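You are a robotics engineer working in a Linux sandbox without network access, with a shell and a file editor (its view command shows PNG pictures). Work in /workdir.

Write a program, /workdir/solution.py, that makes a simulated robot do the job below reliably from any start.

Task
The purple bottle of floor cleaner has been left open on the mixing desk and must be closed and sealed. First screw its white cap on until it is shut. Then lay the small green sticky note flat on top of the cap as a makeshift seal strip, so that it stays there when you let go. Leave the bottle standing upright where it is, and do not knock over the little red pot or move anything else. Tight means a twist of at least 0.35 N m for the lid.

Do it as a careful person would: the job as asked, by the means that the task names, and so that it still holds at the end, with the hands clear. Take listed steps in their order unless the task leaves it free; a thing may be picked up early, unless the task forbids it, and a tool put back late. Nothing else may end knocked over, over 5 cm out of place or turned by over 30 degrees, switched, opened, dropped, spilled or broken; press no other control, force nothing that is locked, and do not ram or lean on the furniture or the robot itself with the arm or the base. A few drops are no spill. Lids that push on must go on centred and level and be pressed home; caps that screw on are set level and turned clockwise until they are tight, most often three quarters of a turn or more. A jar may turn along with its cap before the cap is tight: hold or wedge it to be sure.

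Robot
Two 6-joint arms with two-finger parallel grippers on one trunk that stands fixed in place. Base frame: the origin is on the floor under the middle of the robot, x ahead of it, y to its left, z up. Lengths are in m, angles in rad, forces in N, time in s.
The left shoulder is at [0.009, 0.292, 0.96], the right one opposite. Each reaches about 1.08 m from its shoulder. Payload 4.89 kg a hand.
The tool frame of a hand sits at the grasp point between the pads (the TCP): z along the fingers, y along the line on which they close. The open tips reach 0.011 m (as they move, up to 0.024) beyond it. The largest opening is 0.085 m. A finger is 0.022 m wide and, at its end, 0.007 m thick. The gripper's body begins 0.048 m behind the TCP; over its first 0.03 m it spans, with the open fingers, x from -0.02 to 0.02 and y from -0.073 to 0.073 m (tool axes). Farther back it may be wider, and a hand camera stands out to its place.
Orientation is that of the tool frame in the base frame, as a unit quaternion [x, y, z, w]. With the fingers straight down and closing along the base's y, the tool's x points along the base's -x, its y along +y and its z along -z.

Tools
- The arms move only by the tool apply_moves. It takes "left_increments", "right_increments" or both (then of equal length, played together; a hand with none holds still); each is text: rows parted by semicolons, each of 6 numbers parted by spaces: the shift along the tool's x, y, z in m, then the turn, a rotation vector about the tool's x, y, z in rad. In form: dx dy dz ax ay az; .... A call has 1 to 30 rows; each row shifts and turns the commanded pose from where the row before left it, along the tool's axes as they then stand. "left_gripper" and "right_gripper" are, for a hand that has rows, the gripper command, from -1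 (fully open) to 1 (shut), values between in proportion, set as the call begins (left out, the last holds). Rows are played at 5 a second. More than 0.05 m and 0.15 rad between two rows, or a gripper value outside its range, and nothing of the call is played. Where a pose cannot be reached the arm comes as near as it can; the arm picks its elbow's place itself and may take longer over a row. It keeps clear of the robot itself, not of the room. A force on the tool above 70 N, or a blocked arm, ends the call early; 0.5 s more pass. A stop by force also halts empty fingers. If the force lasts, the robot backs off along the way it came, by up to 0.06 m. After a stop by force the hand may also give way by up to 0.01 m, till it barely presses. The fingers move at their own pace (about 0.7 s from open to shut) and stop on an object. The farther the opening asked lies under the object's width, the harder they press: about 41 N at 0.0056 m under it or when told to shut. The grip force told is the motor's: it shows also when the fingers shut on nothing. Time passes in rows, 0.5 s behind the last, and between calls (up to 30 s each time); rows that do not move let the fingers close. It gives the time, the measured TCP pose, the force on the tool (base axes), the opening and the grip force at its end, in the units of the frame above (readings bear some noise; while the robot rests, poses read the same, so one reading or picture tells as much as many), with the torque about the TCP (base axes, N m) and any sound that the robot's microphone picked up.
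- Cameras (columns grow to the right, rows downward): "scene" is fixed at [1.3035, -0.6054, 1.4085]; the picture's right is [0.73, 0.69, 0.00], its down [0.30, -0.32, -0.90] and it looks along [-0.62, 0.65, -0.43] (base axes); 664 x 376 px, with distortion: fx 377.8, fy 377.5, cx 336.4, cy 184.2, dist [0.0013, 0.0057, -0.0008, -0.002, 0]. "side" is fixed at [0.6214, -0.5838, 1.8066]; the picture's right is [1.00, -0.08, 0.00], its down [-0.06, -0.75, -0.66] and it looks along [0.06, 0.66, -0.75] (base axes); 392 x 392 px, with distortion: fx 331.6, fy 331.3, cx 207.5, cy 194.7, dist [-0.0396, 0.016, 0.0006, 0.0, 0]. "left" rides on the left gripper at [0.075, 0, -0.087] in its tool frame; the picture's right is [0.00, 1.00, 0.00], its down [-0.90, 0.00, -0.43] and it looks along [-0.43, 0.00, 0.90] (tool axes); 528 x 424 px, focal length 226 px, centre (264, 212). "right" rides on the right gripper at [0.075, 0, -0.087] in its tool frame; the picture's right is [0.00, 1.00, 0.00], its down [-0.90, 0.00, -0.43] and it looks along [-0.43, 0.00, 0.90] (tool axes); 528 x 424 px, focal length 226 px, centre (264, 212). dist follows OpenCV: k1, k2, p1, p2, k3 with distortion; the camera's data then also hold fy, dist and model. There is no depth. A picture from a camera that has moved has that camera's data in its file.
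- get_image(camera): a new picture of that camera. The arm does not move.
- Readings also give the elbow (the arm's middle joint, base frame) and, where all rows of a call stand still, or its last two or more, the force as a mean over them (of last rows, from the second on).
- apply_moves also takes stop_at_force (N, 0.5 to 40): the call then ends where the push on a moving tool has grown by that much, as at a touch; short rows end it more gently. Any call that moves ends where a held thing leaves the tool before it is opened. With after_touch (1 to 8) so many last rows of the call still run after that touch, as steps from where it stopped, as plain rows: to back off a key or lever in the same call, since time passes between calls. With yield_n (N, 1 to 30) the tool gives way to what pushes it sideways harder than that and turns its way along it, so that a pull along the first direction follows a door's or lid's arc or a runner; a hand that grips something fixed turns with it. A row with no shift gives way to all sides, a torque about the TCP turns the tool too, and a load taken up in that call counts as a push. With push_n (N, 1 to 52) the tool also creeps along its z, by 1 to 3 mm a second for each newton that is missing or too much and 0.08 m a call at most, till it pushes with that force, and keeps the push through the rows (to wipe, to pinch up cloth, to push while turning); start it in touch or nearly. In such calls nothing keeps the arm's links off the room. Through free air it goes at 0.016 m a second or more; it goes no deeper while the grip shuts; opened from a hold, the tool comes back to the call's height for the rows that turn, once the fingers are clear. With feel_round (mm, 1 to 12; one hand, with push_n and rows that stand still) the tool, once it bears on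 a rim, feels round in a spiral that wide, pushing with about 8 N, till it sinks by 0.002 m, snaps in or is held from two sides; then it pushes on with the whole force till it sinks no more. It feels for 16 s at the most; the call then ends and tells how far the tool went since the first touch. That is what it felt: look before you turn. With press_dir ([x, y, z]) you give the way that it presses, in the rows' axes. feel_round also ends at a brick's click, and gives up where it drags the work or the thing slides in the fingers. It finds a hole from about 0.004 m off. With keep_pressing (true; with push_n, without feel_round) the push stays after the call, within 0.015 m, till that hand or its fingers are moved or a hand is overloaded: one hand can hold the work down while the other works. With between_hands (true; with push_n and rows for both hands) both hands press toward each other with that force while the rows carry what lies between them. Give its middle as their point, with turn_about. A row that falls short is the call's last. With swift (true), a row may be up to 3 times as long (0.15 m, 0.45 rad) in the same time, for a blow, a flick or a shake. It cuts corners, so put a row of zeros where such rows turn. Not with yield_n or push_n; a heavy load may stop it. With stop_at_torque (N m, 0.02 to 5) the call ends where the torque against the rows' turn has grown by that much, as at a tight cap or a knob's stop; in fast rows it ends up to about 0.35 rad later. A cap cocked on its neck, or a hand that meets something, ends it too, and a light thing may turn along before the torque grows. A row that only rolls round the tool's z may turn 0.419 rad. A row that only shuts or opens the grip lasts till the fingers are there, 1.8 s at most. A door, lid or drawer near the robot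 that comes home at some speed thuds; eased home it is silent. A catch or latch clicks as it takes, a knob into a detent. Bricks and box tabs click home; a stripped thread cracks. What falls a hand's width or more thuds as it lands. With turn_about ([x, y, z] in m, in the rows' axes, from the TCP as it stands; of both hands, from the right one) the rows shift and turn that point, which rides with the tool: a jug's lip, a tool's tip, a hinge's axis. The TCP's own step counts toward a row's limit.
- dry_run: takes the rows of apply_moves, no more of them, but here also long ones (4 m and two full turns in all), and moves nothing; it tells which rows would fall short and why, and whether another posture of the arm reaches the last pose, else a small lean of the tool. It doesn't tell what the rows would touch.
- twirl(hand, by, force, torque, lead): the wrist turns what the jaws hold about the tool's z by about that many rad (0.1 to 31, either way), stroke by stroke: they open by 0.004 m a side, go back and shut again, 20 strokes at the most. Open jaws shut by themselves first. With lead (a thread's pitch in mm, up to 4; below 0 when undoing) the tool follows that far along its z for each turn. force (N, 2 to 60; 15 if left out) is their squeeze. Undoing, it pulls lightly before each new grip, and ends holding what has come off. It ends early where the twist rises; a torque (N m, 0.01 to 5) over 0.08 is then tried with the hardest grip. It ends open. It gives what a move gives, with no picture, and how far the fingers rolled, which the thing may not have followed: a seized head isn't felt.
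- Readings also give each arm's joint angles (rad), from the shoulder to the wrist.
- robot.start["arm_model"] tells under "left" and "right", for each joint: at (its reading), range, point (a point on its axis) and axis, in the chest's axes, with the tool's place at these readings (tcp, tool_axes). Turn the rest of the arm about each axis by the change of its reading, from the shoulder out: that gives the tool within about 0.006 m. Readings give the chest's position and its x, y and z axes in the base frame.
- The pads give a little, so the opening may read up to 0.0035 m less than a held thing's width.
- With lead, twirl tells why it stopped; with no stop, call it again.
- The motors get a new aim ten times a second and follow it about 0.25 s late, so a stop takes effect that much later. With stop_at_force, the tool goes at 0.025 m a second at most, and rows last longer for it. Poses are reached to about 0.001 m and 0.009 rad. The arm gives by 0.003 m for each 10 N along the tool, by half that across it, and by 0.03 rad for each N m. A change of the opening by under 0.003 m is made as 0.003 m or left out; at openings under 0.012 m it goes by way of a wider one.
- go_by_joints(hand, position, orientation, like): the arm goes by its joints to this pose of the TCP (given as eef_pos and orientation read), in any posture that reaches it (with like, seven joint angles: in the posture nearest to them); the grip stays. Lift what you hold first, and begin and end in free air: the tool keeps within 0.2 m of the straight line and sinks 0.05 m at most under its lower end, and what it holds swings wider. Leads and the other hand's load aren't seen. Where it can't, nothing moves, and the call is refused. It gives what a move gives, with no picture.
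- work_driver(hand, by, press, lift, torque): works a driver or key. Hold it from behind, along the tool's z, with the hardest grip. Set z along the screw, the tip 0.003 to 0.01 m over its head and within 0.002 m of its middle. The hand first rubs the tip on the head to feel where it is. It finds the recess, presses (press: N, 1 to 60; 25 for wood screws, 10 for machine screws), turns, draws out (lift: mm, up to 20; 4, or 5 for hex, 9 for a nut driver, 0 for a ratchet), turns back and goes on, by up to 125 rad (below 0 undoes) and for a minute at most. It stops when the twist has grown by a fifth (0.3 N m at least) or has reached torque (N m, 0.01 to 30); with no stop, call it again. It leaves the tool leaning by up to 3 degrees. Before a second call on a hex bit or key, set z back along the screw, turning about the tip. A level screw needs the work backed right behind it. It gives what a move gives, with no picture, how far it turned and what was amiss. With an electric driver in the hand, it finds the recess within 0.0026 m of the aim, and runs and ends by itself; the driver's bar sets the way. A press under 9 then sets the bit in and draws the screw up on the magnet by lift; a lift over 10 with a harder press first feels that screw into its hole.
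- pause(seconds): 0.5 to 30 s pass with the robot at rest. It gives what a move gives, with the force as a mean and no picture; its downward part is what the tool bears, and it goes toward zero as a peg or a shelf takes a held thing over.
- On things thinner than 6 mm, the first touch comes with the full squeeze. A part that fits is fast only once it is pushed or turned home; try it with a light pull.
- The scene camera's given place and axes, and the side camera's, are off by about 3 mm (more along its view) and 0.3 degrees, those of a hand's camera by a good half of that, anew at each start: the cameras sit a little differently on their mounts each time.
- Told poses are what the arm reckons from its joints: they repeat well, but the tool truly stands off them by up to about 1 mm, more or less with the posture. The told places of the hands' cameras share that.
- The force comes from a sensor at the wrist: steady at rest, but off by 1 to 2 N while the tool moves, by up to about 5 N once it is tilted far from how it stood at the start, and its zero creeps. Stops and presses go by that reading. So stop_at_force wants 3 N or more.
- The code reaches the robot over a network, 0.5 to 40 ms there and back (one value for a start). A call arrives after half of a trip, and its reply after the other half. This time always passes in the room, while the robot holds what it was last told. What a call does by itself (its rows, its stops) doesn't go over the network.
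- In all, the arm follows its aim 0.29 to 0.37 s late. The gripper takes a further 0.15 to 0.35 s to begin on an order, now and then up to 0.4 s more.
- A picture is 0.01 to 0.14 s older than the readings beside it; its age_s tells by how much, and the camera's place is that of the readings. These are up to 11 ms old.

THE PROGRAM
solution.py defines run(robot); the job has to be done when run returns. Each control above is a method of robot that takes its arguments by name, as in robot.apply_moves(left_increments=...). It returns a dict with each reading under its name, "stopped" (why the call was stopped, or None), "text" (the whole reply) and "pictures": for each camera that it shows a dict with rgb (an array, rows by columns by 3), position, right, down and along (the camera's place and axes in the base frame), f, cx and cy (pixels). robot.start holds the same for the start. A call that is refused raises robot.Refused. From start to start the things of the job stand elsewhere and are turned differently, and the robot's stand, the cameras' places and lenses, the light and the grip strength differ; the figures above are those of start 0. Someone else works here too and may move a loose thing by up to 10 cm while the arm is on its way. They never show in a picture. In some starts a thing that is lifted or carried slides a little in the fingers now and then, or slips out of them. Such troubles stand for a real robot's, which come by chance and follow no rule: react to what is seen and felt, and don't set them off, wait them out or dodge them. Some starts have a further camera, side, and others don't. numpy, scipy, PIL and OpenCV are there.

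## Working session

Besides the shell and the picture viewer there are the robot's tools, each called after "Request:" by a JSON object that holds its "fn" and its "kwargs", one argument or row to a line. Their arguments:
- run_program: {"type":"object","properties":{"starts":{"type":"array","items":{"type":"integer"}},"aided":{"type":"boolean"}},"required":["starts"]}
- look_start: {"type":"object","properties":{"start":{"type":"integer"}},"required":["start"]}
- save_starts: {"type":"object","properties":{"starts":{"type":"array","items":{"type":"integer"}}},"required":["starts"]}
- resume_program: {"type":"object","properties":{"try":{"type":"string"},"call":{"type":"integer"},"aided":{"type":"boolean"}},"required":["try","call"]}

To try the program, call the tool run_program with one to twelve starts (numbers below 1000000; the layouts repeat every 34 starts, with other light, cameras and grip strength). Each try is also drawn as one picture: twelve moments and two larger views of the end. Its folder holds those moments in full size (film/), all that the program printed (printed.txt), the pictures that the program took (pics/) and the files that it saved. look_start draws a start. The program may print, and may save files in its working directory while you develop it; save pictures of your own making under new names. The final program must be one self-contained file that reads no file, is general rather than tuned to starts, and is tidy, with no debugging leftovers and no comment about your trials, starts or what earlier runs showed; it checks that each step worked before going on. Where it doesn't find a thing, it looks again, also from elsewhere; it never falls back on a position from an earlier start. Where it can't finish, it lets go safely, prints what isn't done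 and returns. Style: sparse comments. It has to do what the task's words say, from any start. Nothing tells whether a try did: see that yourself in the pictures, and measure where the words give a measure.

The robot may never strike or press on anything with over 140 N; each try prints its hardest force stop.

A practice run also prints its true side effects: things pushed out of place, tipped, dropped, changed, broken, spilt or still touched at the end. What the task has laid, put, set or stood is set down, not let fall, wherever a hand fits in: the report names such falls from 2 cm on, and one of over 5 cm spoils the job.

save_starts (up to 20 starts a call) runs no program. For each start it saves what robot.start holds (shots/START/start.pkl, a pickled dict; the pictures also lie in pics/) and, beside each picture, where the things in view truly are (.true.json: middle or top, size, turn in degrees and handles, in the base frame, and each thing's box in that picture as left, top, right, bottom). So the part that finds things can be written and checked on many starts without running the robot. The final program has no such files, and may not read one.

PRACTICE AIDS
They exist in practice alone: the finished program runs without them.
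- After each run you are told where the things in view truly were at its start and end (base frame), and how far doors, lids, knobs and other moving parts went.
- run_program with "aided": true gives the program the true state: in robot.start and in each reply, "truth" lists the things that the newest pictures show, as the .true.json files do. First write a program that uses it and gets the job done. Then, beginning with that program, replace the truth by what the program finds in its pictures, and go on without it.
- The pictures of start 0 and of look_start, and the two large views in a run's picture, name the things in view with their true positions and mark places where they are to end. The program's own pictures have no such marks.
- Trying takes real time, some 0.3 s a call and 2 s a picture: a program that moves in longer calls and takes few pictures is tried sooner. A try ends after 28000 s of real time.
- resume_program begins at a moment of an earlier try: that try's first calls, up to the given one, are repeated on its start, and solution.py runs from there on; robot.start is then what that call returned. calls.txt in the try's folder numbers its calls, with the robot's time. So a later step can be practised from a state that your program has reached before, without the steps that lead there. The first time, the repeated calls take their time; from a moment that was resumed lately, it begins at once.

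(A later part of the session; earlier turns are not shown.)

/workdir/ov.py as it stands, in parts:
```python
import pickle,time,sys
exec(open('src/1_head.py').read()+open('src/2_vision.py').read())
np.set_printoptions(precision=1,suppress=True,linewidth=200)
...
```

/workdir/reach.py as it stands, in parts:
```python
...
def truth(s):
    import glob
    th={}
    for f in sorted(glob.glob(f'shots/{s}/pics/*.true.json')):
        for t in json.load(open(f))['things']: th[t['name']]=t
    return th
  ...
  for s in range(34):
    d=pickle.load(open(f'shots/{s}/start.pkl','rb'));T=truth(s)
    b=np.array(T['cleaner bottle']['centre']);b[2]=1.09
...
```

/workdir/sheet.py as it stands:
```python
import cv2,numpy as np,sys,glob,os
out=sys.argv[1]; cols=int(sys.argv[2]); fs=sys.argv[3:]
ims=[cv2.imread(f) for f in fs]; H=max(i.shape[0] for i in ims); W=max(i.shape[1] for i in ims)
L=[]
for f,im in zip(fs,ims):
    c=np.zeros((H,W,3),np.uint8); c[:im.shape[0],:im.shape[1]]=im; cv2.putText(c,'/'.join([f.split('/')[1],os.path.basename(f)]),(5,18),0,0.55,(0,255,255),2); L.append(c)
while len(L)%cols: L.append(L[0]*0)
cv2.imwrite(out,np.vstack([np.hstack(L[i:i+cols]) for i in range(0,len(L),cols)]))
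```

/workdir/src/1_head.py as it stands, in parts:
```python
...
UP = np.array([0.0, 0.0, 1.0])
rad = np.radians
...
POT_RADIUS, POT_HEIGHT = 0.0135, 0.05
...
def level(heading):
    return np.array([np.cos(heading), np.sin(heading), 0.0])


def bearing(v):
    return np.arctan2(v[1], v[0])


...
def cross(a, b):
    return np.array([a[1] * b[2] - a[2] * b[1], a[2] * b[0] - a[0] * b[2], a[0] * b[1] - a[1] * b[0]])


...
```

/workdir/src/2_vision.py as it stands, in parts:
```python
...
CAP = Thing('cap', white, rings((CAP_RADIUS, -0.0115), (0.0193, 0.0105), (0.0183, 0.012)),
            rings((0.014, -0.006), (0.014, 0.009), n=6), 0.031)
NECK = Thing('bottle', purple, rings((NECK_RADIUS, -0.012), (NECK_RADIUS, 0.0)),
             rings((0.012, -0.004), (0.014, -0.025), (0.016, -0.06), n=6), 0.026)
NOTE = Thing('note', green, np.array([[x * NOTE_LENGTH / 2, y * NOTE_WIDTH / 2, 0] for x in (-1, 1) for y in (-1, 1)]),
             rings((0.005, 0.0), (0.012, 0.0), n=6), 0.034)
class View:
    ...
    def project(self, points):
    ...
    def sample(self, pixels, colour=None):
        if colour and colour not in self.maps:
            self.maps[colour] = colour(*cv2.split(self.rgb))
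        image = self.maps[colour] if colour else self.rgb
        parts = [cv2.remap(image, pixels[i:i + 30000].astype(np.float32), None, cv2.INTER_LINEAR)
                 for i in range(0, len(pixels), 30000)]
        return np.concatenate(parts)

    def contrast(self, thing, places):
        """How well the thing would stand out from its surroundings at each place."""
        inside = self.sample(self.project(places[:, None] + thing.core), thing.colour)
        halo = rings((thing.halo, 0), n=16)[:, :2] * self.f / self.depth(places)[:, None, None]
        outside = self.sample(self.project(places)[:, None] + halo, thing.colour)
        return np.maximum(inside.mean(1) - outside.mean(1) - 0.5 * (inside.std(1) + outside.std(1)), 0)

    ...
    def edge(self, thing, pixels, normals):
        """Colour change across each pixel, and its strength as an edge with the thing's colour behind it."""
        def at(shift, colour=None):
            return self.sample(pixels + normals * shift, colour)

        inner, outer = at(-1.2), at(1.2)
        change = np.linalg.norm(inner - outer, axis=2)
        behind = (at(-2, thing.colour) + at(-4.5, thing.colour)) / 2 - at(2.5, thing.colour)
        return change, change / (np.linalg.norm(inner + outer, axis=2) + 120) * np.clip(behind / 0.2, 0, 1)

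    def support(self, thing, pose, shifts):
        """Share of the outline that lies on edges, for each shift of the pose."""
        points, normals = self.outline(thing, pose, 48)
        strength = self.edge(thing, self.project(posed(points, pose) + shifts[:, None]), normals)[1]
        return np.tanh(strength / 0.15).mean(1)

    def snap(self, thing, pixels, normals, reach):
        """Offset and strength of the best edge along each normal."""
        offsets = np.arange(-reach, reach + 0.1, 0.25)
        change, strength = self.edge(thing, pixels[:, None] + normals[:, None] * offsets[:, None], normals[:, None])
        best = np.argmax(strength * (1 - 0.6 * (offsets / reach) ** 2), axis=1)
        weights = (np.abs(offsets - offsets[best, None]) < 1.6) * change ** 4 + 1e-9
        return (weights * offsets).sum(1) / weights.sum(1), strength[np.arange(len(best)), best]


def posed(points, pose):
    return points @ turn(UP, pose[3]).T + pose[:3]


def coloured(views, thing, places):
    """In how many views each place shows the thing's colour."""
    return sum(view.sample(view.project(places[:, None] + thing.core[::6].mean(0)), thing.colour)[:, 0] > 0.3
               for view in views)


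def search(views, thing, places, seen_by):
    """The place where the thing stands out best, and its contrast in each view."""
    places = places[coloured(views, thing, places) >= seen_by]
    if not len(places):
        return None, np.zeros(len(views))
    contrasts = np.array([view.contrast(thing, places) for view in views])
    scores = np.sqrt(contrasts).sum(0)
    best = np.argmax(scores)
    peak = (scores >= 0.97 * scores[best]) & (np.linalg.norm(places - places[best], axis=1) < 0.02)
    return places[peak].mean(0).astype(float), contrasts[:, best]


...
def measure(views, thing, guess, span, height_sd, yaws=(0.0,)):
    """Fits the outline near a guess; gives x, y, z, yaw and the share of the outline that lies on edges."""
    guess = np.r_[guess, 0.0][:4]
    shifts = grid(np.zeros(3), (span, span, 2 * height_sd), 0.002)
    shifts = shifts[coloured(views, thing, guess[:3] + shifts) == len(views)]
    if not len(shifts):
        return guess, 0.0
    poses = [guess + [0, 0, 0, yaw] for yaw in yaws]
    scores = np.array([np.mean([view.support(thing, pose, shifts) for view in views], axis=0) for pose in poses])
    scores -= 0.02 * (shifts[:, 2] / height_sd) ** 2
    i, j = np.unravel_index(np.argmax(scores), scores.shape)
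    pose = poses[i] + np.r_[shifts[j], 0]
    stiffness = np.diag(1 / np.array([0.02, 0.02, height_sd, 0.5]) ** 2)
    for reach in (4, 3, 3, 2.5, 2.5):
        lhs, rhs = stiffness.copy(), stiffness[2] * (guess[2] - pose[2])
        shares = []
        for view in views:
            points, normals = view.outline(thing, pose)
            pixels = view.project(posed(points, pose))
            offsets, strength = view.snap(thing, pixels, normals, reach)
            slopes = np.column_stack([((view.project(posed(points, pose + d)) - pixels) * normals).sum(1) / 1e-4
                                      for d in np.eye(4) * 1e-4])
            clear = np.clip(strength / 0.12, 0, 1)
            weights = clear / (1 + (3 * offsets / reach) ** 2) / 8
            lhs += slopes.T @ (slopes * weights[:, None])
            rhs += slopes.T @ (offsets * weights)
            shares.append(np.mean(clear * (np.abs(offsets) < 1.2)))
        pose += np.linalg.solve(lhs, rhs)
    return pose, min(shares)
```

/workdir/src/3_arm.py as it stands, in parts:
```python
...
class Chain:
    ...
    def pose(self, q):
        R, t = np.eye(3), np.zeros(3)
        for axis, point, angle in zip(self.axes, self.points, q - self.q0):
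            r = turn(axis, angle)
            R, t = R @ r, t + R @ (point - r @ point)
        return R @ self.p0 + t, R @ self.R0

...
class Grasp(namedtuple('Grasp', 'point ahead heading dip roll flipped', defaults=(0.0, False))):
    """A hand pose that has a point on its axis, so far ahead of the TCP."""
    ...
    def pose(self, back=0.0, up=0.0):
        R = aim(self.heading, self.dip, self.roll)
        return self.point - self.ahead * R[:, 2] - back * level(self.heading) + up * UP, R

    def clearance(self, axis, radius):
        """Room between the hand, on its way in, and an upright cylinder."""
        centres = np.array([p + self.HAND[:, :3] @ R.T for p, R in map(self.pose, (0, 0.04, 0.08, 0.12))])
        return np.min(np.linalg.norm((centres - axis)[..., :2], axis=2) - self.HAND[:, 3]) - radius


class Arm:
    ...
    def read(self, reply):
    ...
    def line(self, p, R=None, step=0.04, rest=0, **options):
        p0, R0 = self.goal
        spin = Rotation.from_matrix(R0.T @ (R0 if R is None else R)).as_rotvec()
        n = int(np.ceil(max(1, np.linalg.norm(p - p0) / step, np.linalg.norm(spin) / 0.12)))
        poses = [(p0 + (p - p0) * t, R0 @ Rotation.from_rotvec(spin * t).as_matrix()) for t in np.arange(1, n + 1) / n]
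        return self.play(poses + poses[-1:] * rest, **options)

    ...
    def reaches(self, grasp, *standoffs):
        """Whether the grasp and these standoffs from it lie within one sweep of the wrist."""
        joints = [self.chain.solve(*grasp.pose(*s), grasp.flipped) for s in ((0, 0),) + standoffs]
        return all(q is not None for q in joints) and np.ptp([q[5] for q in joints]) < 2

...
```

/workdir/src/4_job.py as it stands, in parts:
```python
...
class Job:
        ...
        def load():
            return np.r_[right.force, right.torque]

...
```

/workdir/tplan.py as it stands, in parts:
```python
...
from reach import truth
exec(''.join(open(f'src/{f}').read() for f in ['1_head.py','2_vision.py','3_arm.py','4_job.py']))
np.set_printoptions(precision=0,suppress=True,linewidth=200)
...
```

Request:
{"fn": "resume_program", "kwargs": {
  "try": "024_start4",
  "call": 109,
  "aided": true
}}

```text
start 4: the program ran to its end; ended at 325 s after 107 calls; force stops 0; side effects: none; picture: runs/025_start4/film.png
truly, at the start (base frame, m): cleaner bottle middle [0.805, 0.083, 0.968], turned -6.0 degrees; sticky note middle [0.7, 0.148, 0.894], turned -45.0 degrees; lid middle [0.926, -0.106, 0.853], turned -45.0 degrees
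truly, at the end (base frame, m): cleaner bottle middle [0.805, 0.083, 0.968], turned -23.0 degrees; sticky note middle [0.7, 0.148, 0.894], turned -45.0 degrees; lid middle [0.805, 0.083, 1.083], turned 38.0 degrees; controller rewind button middle [0.85, 0.31, 0.956], slid to -0.0 (shut 0.0, open 0.003); controller stop button middle [0.87, 0.29, 0.956], slid to -0.0 (shut 0.0, open 0.003); master fader middle [0.828, 0.344, 0.964], slid to 0.0418 (shut 0.0, open 0.085); controller play button middle [0.89, 0.271, 0.956], slid to -0.0 (shut 0.0, open 0.003); reverb fader middle [0.798, 0.353, 0.956], slid to 0.0248 (shut 0.0, open 0.085); controller record button middle [0.91, 0.251, 0.956], slid to -0.0 (shut 0.0, open 0.003); earplug pot middle [0.7, 0.148, 0.869], turned -45.0 degrees; jog wheel middle [0.919, 0.304, 0.986], turned to 0.0 degrees (shut 0.0, open 270.0); backing fader middle [0.785, 0.379, 0.961], slid to 0.035 (shut 0.0, open 0.085); vocal fader middle [0.77, 0.402, 0.964], slid to 0.0418 (shut 0.0, open 0.085); master mute button middle [0.878, 0.394, 1.003], slid to -0.0 (shut 0.0, open 0.003); controller loop button middle [0.929, 0.353, 1.007], slid to -0.0 (shut 0.0, open 0.003); controller click button middle [0.948, 0.333, 1.007], slid to -0.0 (shut 0.0, open 0.003)
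truly, parts that move: reverb fader slides from 0 (shut) to 85 (open) mm: 25.5 at the start, 24.8 to 25.5 on the way, 24.8 at the end; master fader slides from 0 (shut) to 85 (open) mm: 42.5 at the start, 41.8 to 42.5 on the way, 41.8 at the end; controller rewind button slides from 0 (shut) to 3 (open) mm: -0 at the start, -0 to -0 on the way, -0 at the end; controller stop button slides from 0 (shut) to 3 (open) mm: -0 at the start, -0 to -0 on the way, -0 at the end; backing fader slides from 0 (shut) to 85 (open) mm: 35.7 at the start, 35 to 35.7 on the way, 35 at the end; controller play button slides from 0 (shut) to 3 (open) mm: -0 at the start, -0 to -0 on the way, -0 at the end; vocal fader slides from 0 (shut) to 85 (open) mm: 42.5 at the start, 41.8 to 42.5 on the way, 41.8 at the end; controller record button slides from 0 (shut) to 3 (open) mm: -0 at the start, -0 to -0 on the way, -0 at the end

## start [0.803, 0.084, 0.968] -12.0 0 gap 60.4 p [ 800.7   86.3 1033.4] F [ 0.8 -2.6 20.7] T [-18. -19.  27.]

## shut [0.803, 0.084, 0.968] -12.0 0 gap 60.4 p [ 800.7   86.1 1033.2] F [-0.2 -1.4 20.4] T [ -8. -22.  28.]

## pressed [0.803, 0.084, 0.968] -13.0 0 gap 60.0 p [ 800.6   86.1 1033.1] F [-0.1 -1.6 20.1] T [ -9. -14.  24.]
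   0 cap1 q0.93 err [-0.4  0.3  2.3] tilt 0

## stroke [0.803, 0.084, 0.968] -13.0 0 gap 60.0 p [ 800.4   86.1 1033.1] F [-0.7 -1.1 20.5] T [-14. -15.  21.]
10:-0.02 20:-0.00 30:0.01 40:-0.02 44:-0.01    1 cap1 q0.95 err [-0.3  0.9  2. ] tilt 0

## stroke [0.804, 0.083, 0.968] -15.0 0 gap 59.2 p [ 800.8   85.9 1032.8] F [-1.7 -1.1 20.4] T [-13. -13.  18.]
54:0.03 64:-0.02 74:0.07 84:0.02 88:0.02    2 cap1 q0.92 err [-0.8  0.3  2.5] tilt 0

## stroke [0.804, 0.083, 0.968] -16.0 0 gap 58.8 p [ 800.9   85.9 1032.6] F [-1.4 -1.3 19.9] T [-17. -20.  21.]
98:-0.01 108:0.01 118:0.09 128:0.05 132:0.04    3 cap1 q0.94 err [-1.1  1.3  1.9] tilt 0

## stroke [0.805, 0.083, 0.968] -17.0 0 gap 58.4 p [ 800.6   85.7 1032.4] F [-0.4 -1.  20.9] T [-21. -11.  16.]
142:0.02 152:0.05 162:0.02 172:0.01 176:0.04    4 cap1 q0.91 err [-0.7  1.2  1.6] tilt 0

## stroke [0.805, 0.083, 0.968] -19.0 0 gap 57.6 p [ 800.8   86.1 1032. ] F [ 0.6 -2.6 18.9] T [ -3. -25.  20.]
186:-0.01 196:-0.03 206:0.04 216:0.08 220:0.03    5 cap1 q0.94 err [-0.5  0.7  1.9] tilt 0

## stroke [0.805, 0.083, 0.968] -21.0 0 gap 56.8 p [ 801.    86.3 1031.5] F [-0.3 -2.3 20.3] T [ -5. -34.  21.]
230:-0.01 240:0.03 250:0.02 260:0.17 264:0.36    6 cap1 q0.92 err [-0.7  0.4  1.5] tilt 0

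## stroke [0.805, 0.083, 0.968] -22.0 0 gap 56.4 p [ 801.    86.2 1030.9] F [ 0.1 -1.8 19.1] T [-15. -34.  16.]
268:0.31 272:0.49 276:0.46 280:0.55 284:0.51 
## end [0.805, 0.083, 0.968] -24.0 0 gap 56.4 p [ 800.6   86.  1030.8] F [-1.7 -0.6 20.7] T [-17. -34. -33.]

## left cap [0.805, 0.083, 0.968] -23.0 0 gap 56.4 p [ 800.6   86.1 1030.8] F [ 1.1 -1.8 20.3] T [-23. -35.  11.]

## released [0.805, 0.083, 0.968] -23.0 0 gap 84.8 p [ 704.8  149.7 1220.3] F [ 0.6 -1.7 -2.1] T [-10. -19.  12.]
```

```bash
cd /workdir; ls runs/024_start4/pics/*.png | tail -8; python sheet.py v/s.png 3 $(ls runs/024_start4/pics/*.png | tail -6)
```

```text
runs/024_start4/pics/252_right.png
runs/024_start4/pics/257_left.png
runs/024_start4/pics/259_left.png
runs/024_start4/pics/272_right.png
runs/024_start4/pics/274_right.png
runs/024_start4/pics/279_right.png
runs/024_start4/pics/281_right.png
runs/024_start4/pics/292_right.png
```

View /workdir/v/s.png

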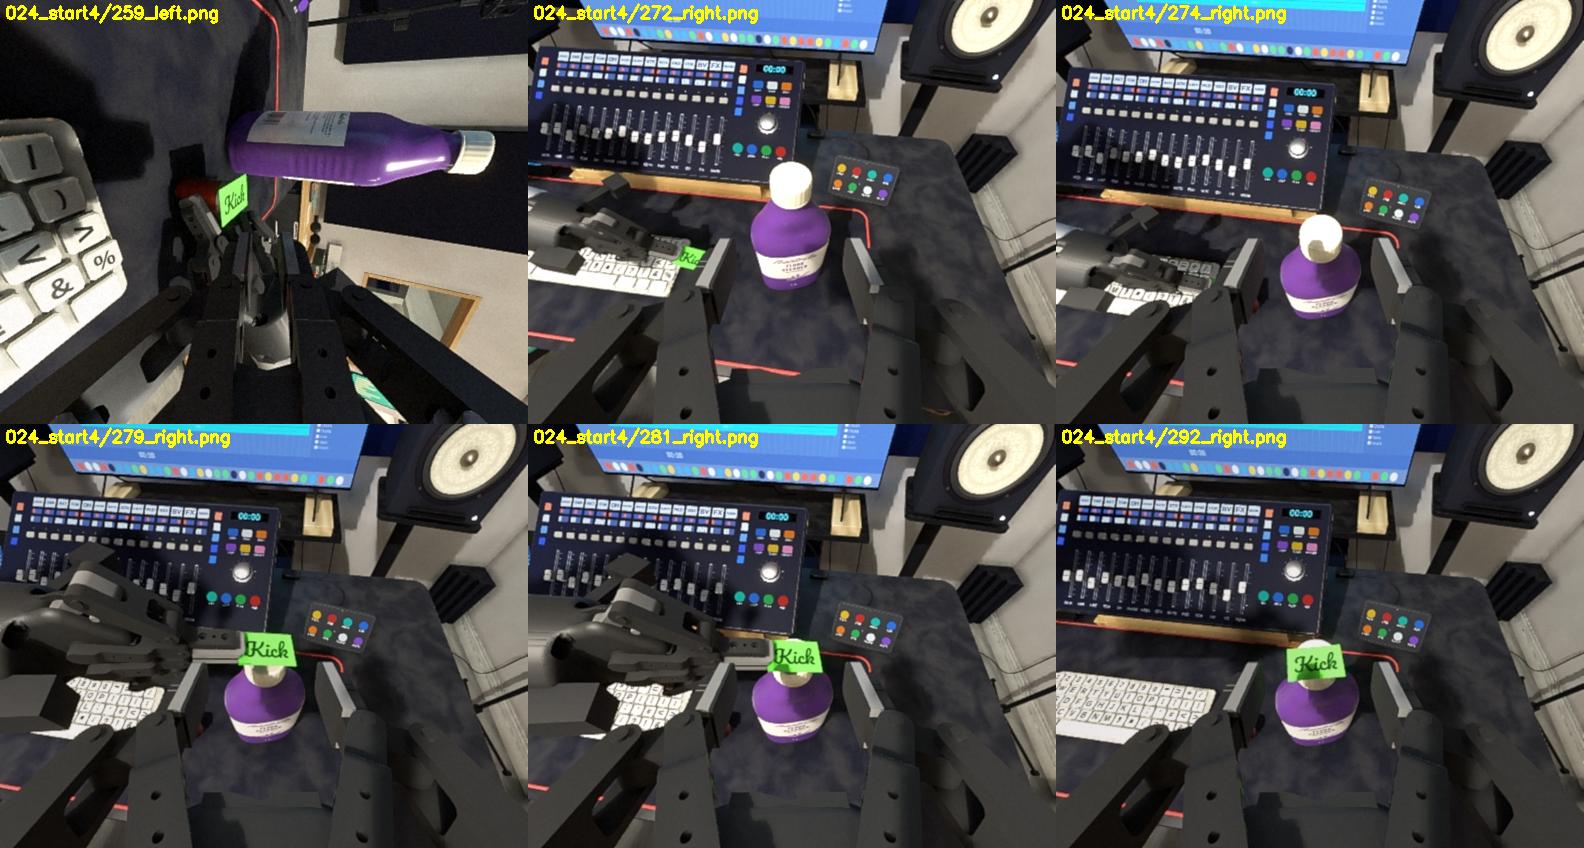

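```bash
cd /workdir; cat > t2.py <<'E'
import pickle,time
from reach import truth
exec(''.join(open(f'src/{f}').read() for f in ['1_head.py','2_vision.py','3_arm.py','4_job.py']))
np.set_printoptions(precision=0,suppress=True,linewidth=200)
class R: pass
im=np.full((700,700,3),255,np.uint8)
def P(p): return (int(350-(p[1])*1000),int(700-(p[0]-0.45)*1000))
for s in range(34):
    if s==27: continue
    T=truth(s); b=np.array(T['cleaner bottle']['centre']); n=np.array(T['sticky note']['centre']); c=np.array(T['lid']['centre'])
    print(s,'note-bottle d %.0f brg %.0f yaw %.0f'%(np.linalg.norm((n-b)[:2])*1000,np.degrees(bearing(n-b)),T['sticky note']['yaw']),n[:2]*1000,end=' | ' if s%2==0 else '\n')
    cv2.circle(im,P(b),4,(200,0,150),-1); cv2.circle(im,P(n),4,(0,200,0),-1); cv2.circle(im,P(c),4,(0,0,0),1); cv2.line(im,P(b),P(n),(200,200,200),1); cv2.putText(im,str(s),P(n),0,0.4,(0,0,255),1)
cv2.imwrite('v/s.png',im)
s=6
r=R(); r.start=pickle.load(open(f'shots/{s}/start.pkl','rb')); T=truth(s); j=Job(r)
j.rim=np.array(T['cleaner bottle']['centre'])+UP*.109; note=np.r_[T['sticky note']['centre'],rad(T['sticky note']['yaw'])]
print(); print(T['cleaner bottle'],note*1000)
point = note[:3] - UP * (POT_HEIGHT - 0.0135)
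for h in range(-30,140,10):
    g=Grasp(point + 0.006 * level(rad(h)), 0.022, rad(h), rad(24)); print(h,'%.3f'%g.clearance(j.rim,0.05),j.right.reaches(g,(0.1,0.09),(0.1,0.36)),end=' | ')
E
python t2.py
```

```text
0 note-bottle d 188 brg 165 yaw -45 [806. 113.] | 1 note-bottle d 193 brg 152 yaw -45 [700. 148.]
2 note-bottle d 222 brg 161 yaw -45 [806. 113.] | 3 note-bottle d 117 brg 126 yaw -45 [735. 113.]
4 note-bottle d 123 brg 148 yaw -45 [700. 148.] | 5 note-bottle d 231 brg 135 yaw -45 [735. 113.]
6 note-bottle d 94 brg 61 yaw -45 [735. 113.] | 7 note-bottle d 102 brg -151 yaw -45 [806. 113.]
8 note-bottle d 206 brg 135 yaw -45 [735. 113.] | 9 note-bottle d 106 brg 124 yaw -45 [735. 113.]
10 note-bottle d 157 brg 136 yaw -45 [735. 113.] | 11 note-bottle d 136 brg 99 yaw -45 [700. 149.]
12 note-bottle d 207 brg 126 yaw -45 [735. 113.] | 13 note-bottle d 106 brg 125 yaw -45 [735. 113.]
14 note-bottle d 84 brg -153 yaw -45 [735. 113.] | 15 note-bottle d 229 brg 132 yaw -45 [806. 113.]
16 note-bottle d 181 brg 165 yaw -45 [771. 149.] | 17 note-bottle d 75 brg -155 yaw -45 [771.  78.]
18 note-bottle d 114 brg 156 yaw -45 [806. 113.] | 19 note-bottle d 186 brg 118 yaw -45 [771.  78.]
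20 note-bottle d 100 brg 175 yaw -45 [700. 148.] | 21 note-bottle d 123 brg 170 yaw -45 [771. 149.]
22 note-bottle d 174 brg 114 yaw -45 [735. 113.] | 23 note-bottle d 218 brg 143 yaw -45 [735. 113.]
24 note-bottle d 127 brg 179 yaw -45 [771.  78.] | 25 note-bottle d 127 brg 164 yaw -45 [771.  78.]
26 note-bottle d 154 brg 103 yaw -45 [771.  78.] | 28 note-bottle d 102 brg 127 yaw -45 [771.  78.] | 29 note-bottle d 166 brg 121 yaw -45 [771. 149.]
30 note-bottle d 221 brg 122 yaw -45 [771.  78.] | 31 note-bottle d 239 brg 159 yaw -45 [700. 148.]
32 note-bottle d 138 brg 121 yaw -45 [735. 113.] | 33 note-bottle d 230 brg 161 yaw -45 [700. 148.]

{'name': 'cleaner bottle', 'centre': [0.689, 0.031, 0.968], 'size': [0.1, 0.062, 0.248], 'yaw': 127.0, 'tilt': 0, 'foot_top_z': [0.844, 1.092], 'box': [135, 215, 175, 345]} [ 735.  113.  894. -785.]
-30 0.007 True | -20 -0.001 True | -10 -0.011 True | 0 -0.026 True | 10 -0.042 True | 20 -0.056 False | 30 -0.063 False | 40 -0.055 False | 50 -0.067 True | 60 -0.076 True | 70 -0.068 True | 80 -0.055 True | 90 -0.061 True | 100 -0.058 True | 110 -0.044 False | 120 -0.028 False | 130 -0.013 False | 
```

View /workdir/v/s.png

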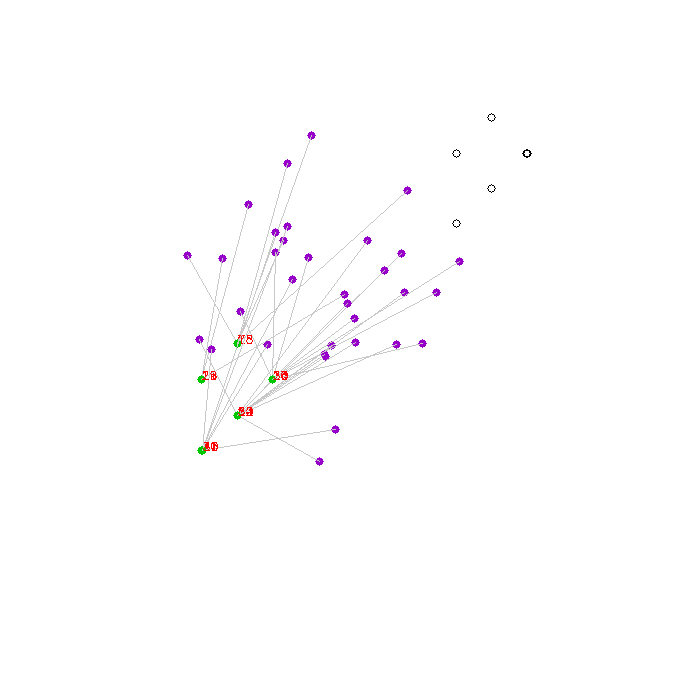

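```bash
cd /workdir; cat e9.py | cut -c1-200; grep -n "def shift" -A4 arm.py; grep -n "def line" -A12 arm.py
```

```text
def run(robot):
    L = Arm(robot, 'left'); A = Arm(robot, 'right')
    t = tr(robot.start, 'sticky note'); n = np.array(t['centre']); yaw = t['yaw']
    dip, dz = 20, 0
    nm = ('sticky note', 'earplug pot')
    R = aim(D(45), D(25), np.pi); v = unit(np.r_[R[:2, 2], 0])
    A.travel(n - 0.2 * v + UP * 0.2, R); A.line(n - 0.1 * v + UP * 0.037 + np.array([0.02, -0.02, 0]), R)
    h = D(yaw + 35); R = aim(h, D(dip), -np.pi / 2); z = R[:, 2]; u = unit(np.r_[z[:2], 0]); M = np.array([u, cross(UP, u), UP])
    def st(tag):
        r = robot.get_image(camera='right')
        o = [t and ((M @ (np.array(t['centre']) - n) * 1000).round().astype(int).tolist(), t['yaw'], t['tilt']) for t in [tr(r, k) for k in nm]]
        print(tag, 'F', (M @ (L.F - F0)).round(1), 'gap', L.gap, o); return [np.array(tr(r, k)['centre']) for k in nm]
    p = n - 0.0175 * u + UP * dz / 1000 - 0.024 * z
    L.travel(p - 0.15 * u + UP * 0.3, R, True)
    L.line(p - 0.08 * z + UP * 0.02, R, gap=0.02)
    L.line(p - 0.03 * u); L.line(p, step=0.005, rest=2); F0 = L.F
    L.jaws(0); L.rest(); st('shut')
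    L.shift(-0.012 * u + 0.004 * UP, step=0.007, rest=2); st('drag')
    L.shift(0.008 * UP, rest=2); st('lift')
    L.shift(0.008 * UP, rest=2); a, b = st('high')
    L.shift(np.r_[(b - a)[:2], 0]); top = L.cp
    for d in (12, 14, 16, 18, 20, 22):
        L.line(top - UP * d / 1000, step=0.004, rest=10); st('down %d' % d)
        L.line(top - UP * 0.007, step=0.002, rest=2); a, b = st('   up')
        if b[2] > n[2] - 0.0235: break
38:    def shift(self, v, **kw): return self.line(self.cp + v, **kw)
39-    def jaws(self, gap): return self.play([(self.cp, self.cR)], gap=gap)
40-    def rest(self, n=2, **kw): return self.play([(self.cp, self.cR)] * n, **kw)
41-    def swing(self, c, axis, angle, n, shift=np.zeros(3), rest=0, **kw):
42-        P = [(c + turn(axis, angle * i / n) @ (self.cp - c) + shift * i / n, turn(axis, angle * i / n) @ self.cR) for i in range(1, n + 1)]
35:    def line(self, p, R=None, step=0.04, rot=0.12, rest=0, **kw):
36-        P = self.path(p, R, step, rot)
37-        return self.play(P + P[-1:] * rest, **kw)
38-    def shift(self, v, **kw): return self.line(self.cp + v, **kw)
39-    def jaws(self, gap): return self.play([(self.cp, self.cR)], gap=gap)
40-    def rest(self, n=2, **kw): return self.play([(self.cp, self.cR)] * n, **kw)
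41-    def swing(self, c, axis, angle, n, shift=np.zeros(3), rest=0, **kw):
42-        P = [(c + turn(axis, angle * i / n) @ (self.cp - c) + shift * i / n, turn(axis, angle * i / n) @ self.cR) for i in range(1, n + 1)]
43-        return self.play(P + P[-1:] * rest, **kw)
44-    def travel(self, p, R, flip=False):
45-        q = self.q
46-        for p1, R1 in self.path(p, R):
47-            q1 = self.kin.solve(p1, R1, flip)
```

```bash
cd /workdir; python - <<'E'
import re
p='src/2_vision.py'; s=open(p).read()
s=s.replace('''        return change, change / (np.linalg.norm(inner + outer, axis=2) + 120) * np.clip(behind / 0.2, 0, 1)
''','''        return change, change / (np.linalg.norm(inner + outer, axis=2) + 120) * np.clip(behind / 0.2, 0, 1), behind
''')
s=s.replace('''        """Colour change across each pixel, and its strength as an edge with the thing's colour behind it."""''','''        """At each pixel: the colour change, its strength as the thing's edge, and the rise in the thing's colour."""''')
s=s.replace('''        """Share of the outline that lies on edges, for each shift of the pose."""''','''        """How well the outline lies on edges, for each shift of the pose."""''')
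s=s.replace('''        strength = self.edge(thing, self.project(posed(points, pose) + shifts[:, None]), normals)[1]
        return np.tanh(strength / 0.15).mean(1)
''','''        _, strength, rise = self.edge(thing, self.project(posed(points, pose) + shifts[:, None]), normals)
        return (np.tanh(strength / 0.15) * (0.5 + 0.5 * np.clip(rise / 0.6, 0, 1))).mean(1)
''')
s=s.replace('''        change, strength = self.edge(thing, pixels[:, None] + normals[:, None] * offsets[:, None], normals[:, None])''','''        change, strength, _ = self.edge(thing, pixels[:, None] + normals[:, None] * offsets[:, None], normals[:, None])''')
s=s.replace('''    def contrast(self, thing, places):
        """How well the thing would stand out from its surroundings at each place."""
        inside = self.sample(self.project(places[:, None] + thing.core), thing.colour)
''','''    def inside(self, thing, places, points=slice(None)):
        return self.sample(self.project(places[:, None] + thing.core[points]), thing.colour)

    def contrast(self, thing, places):
        """How well the thing would stand out from its surroundings at each place."""
        inside = self.inside(thing, places)
''')
a=s.index('def coloured('); b=s.index('def search(')
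s=s[:a]+s[b:]
s=s.replace("    places = places[coloured(views, thing, places) >= seen_by]\n","    places = places[sum(view.inside(thing, places, [6])[:, 0] > 0.3 for view in views) >= seen_by]\n")
s=s.replace("    shifts = shifts[coloured(views, thing, guess[:3] + shifts) == len(views)]\n","    for view in views:\n        shifts = shifts[view.inside(thing, guess[:3] + shifts, slice(0, None, 2)).mean(1) > 0.2]\n        if not len(shifts):\n            return guess, 0.0\n")
s=s.replace("    if not len(shifts):\n        return guess, 0.0\n    poses","    poses")
s=s.replace("    scores -= 0.02 * (shifts[:, 2] / height_sd) ** 2\n","    scores -= 0.02 * ((shifts / [span / 2, span / 2, height_sd]) ** 2).sum(1)\n")
open(p,'w').write(s)
E
cat > rem.py <<'E'
from ov import *
import glob
TH={'cap':CAP,'bottle':NECK,'note':NOTE}
def err(views,pose,t):
    u=level(bearing(views[-1].axes[2])); M=np.array([u,cross(UP,u),UP]); return M@(pose[:3]-t[0])*1000
if __name__=='__main__':
  for a in sys.argv[1:]:
    run,_,idx=a.partition(':'); log=pickle.load(open(f'runs/{run}/log.pkl','rb'))
    for i in (map(int,idx.split(',')) if idx else range(len(log))):
        e=log[i]
        if e[0]!='measure' or not e[5]: continue
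        views=[View(p) for p in e[1]]; t0=time.time(); pose,q=measure(views,TH[e[2]],e[3],*e[4])
        print(run,i,e[2],len(views),'old',err(views,e[6],e[5]),'new',err(views,pose,e[5]),'%.2f %.1fs'%(q,time.time()-t0))
E
python rem.py 024_start4
```

```text
024_start4 3 bottle 1 old [-41.3   0.1 -13. ] new [-31.2   0.7 -12.7] 0.31 0.2s
024_start4 6 bottle 1 old [39.3 -0.4  1.1] new [0.2 1.4 1.8] 0.88 0.1s
024_start4 7 bottle 1 old [4.8 0.9 1.4] new [57.7 -3.1 -1.8] 0.84 0.1s
024_start4 8 bottle 1 old [-0.5  1.   1.7] new [-0.7  1.1  1.7] 0.90 0.1s
024_start4 9 bottle 2 old [0.5 1.  1.6] new [0.5 1.  1.6] 0.62 0.1s
024_start4 10 bottle 1 old [-0.4  1.1  1.9] new [-0.4  1.1  1.9] 0.85 0.1s
024_start4 11 bottle 2 old [-26.8  10.5  -1.8] new [-1.4  1.1  2.8] 0.61 0.0s
024_start4 12 bottle 1 old [0.  0.9 1.9] new [0.  0.9 1.9] 0.79 0.1s
024_start4 13 bottle 2 old [-1.3  0.9  2.9] new [-1.3  0.9  2.9] 0.60 0.1s
024_start4 14 cap 1 old [-2.1  1.   3.2] new [-2.1  1.   3.2] 0.99 0.2s
024_start4 15 cap 2 old [-1.7  0.7  3. ] new [-1.7  0.7  3. ] 0.99 0.1s
024_start4 16 cap 1 old [ 6.6 -0.6  1.1] new [-0.9  1.5  1.4] 0.51 0.0s
024_start4 17 bottle 1 old [-0.4  0.5  2.2] new [-0.4  0.5  2.2] 0.78 0.1s
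024_start4 18 bottle 2 old [-20.  -16.8   3.6] new [-0.9  0.4  2.6] 0.62 0.0s
024_start4 19 bottle 1 old [-0.3  0.3  1.8] new [-0.3  0.3  1.8] 0.85 0.1s
024_start4 20 bottle 2 old [-1.5  0.3  2.7] new [-1.5  0.3  2.7] 0.62 0.1s
024_start4 21 cap 1 old [-2.5  1.2  4.1] new [-2.5  1.2  4.1] 1.00 0.2s
024_start4 22 cap 2 old [-1.3  1.   3. ] new [-1.3  1.   3. ] 0.99 0.1s
024_start4 23 cap 1 old [-1.6  1.4  2.2] new [-1.6  1.4  2.2] 0.52 0.0s
024_start4 24 cap 1 old [-0.9  0.5  2.4] new [-0.9  0.5  2.4] 0.90 0.0s
024_start4 25 cap 1 old [-0.8  0.6  2.5] new [-0.8  0.6  2.5] 0.92 0.0s
024_start4 26 cap 1 old [-1.1  1.1  1.9] new [-1.1  1.1  1.9] 0.93 0.0s
024_start4 27 cap 1 old [-1.1  1.   2.4] new [-1.1  1.   2.4] 0.92 0.0s
024_start4 28 cap 1 old [-0.7  0.8  2. ] new [-0.7  0.8  2. ] 0.94 0.0s
024_start4 29 cap 1 old [-1.1  0.8  1.5] new [-1.1  0.8  1.5] 0.92 0.0s
024_start4 30 cap 1 old [-1.   0.4  1.9] new [-1.   0.4  1.9] 0.91 0.0s
024_start4 31 cap 1 old [-1.2  1.2  1.5] new [-1.2  1.2  1.5] 0.96 0.0s
024_start4 32 note 1 old [-0.  -0.3  1.7] new [-0.  -0.3  1.8] 1.00 0.8s
024_start4 33 note 2 old [-2.8 -0.6  3.9] new [-2.8 -0.6  3.9] 1.00 0.1s
024_start4 34 note 1 old [-4.9  1.2  5.5] new [-4.9  1.2  5.5] 1.00 0.8s
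024_start4 35 note 2 old [-3.8  1.   3.8] new [-3.8  1.   3.8] 1.00 0.1s
024_start4 36 note 2 old [-2.6  0.3  3.2] new [-2.6  0.3  3.2] 1.00 0.1s
024_start4 37 cap 1 old [-2.7  1.5  3.8] new [-2.7  1.5  3.8] 1.00 0.1s
024_start4 38 cap 2 old [-2.2  1.5  3.5] new [-2.2  1.5  3.5] 0.97 0.1s
024_start4 39 note 1 old [-1.6  1.6  3. ] new [-1.6  1.6  3. ] 0.97 0.2s
```

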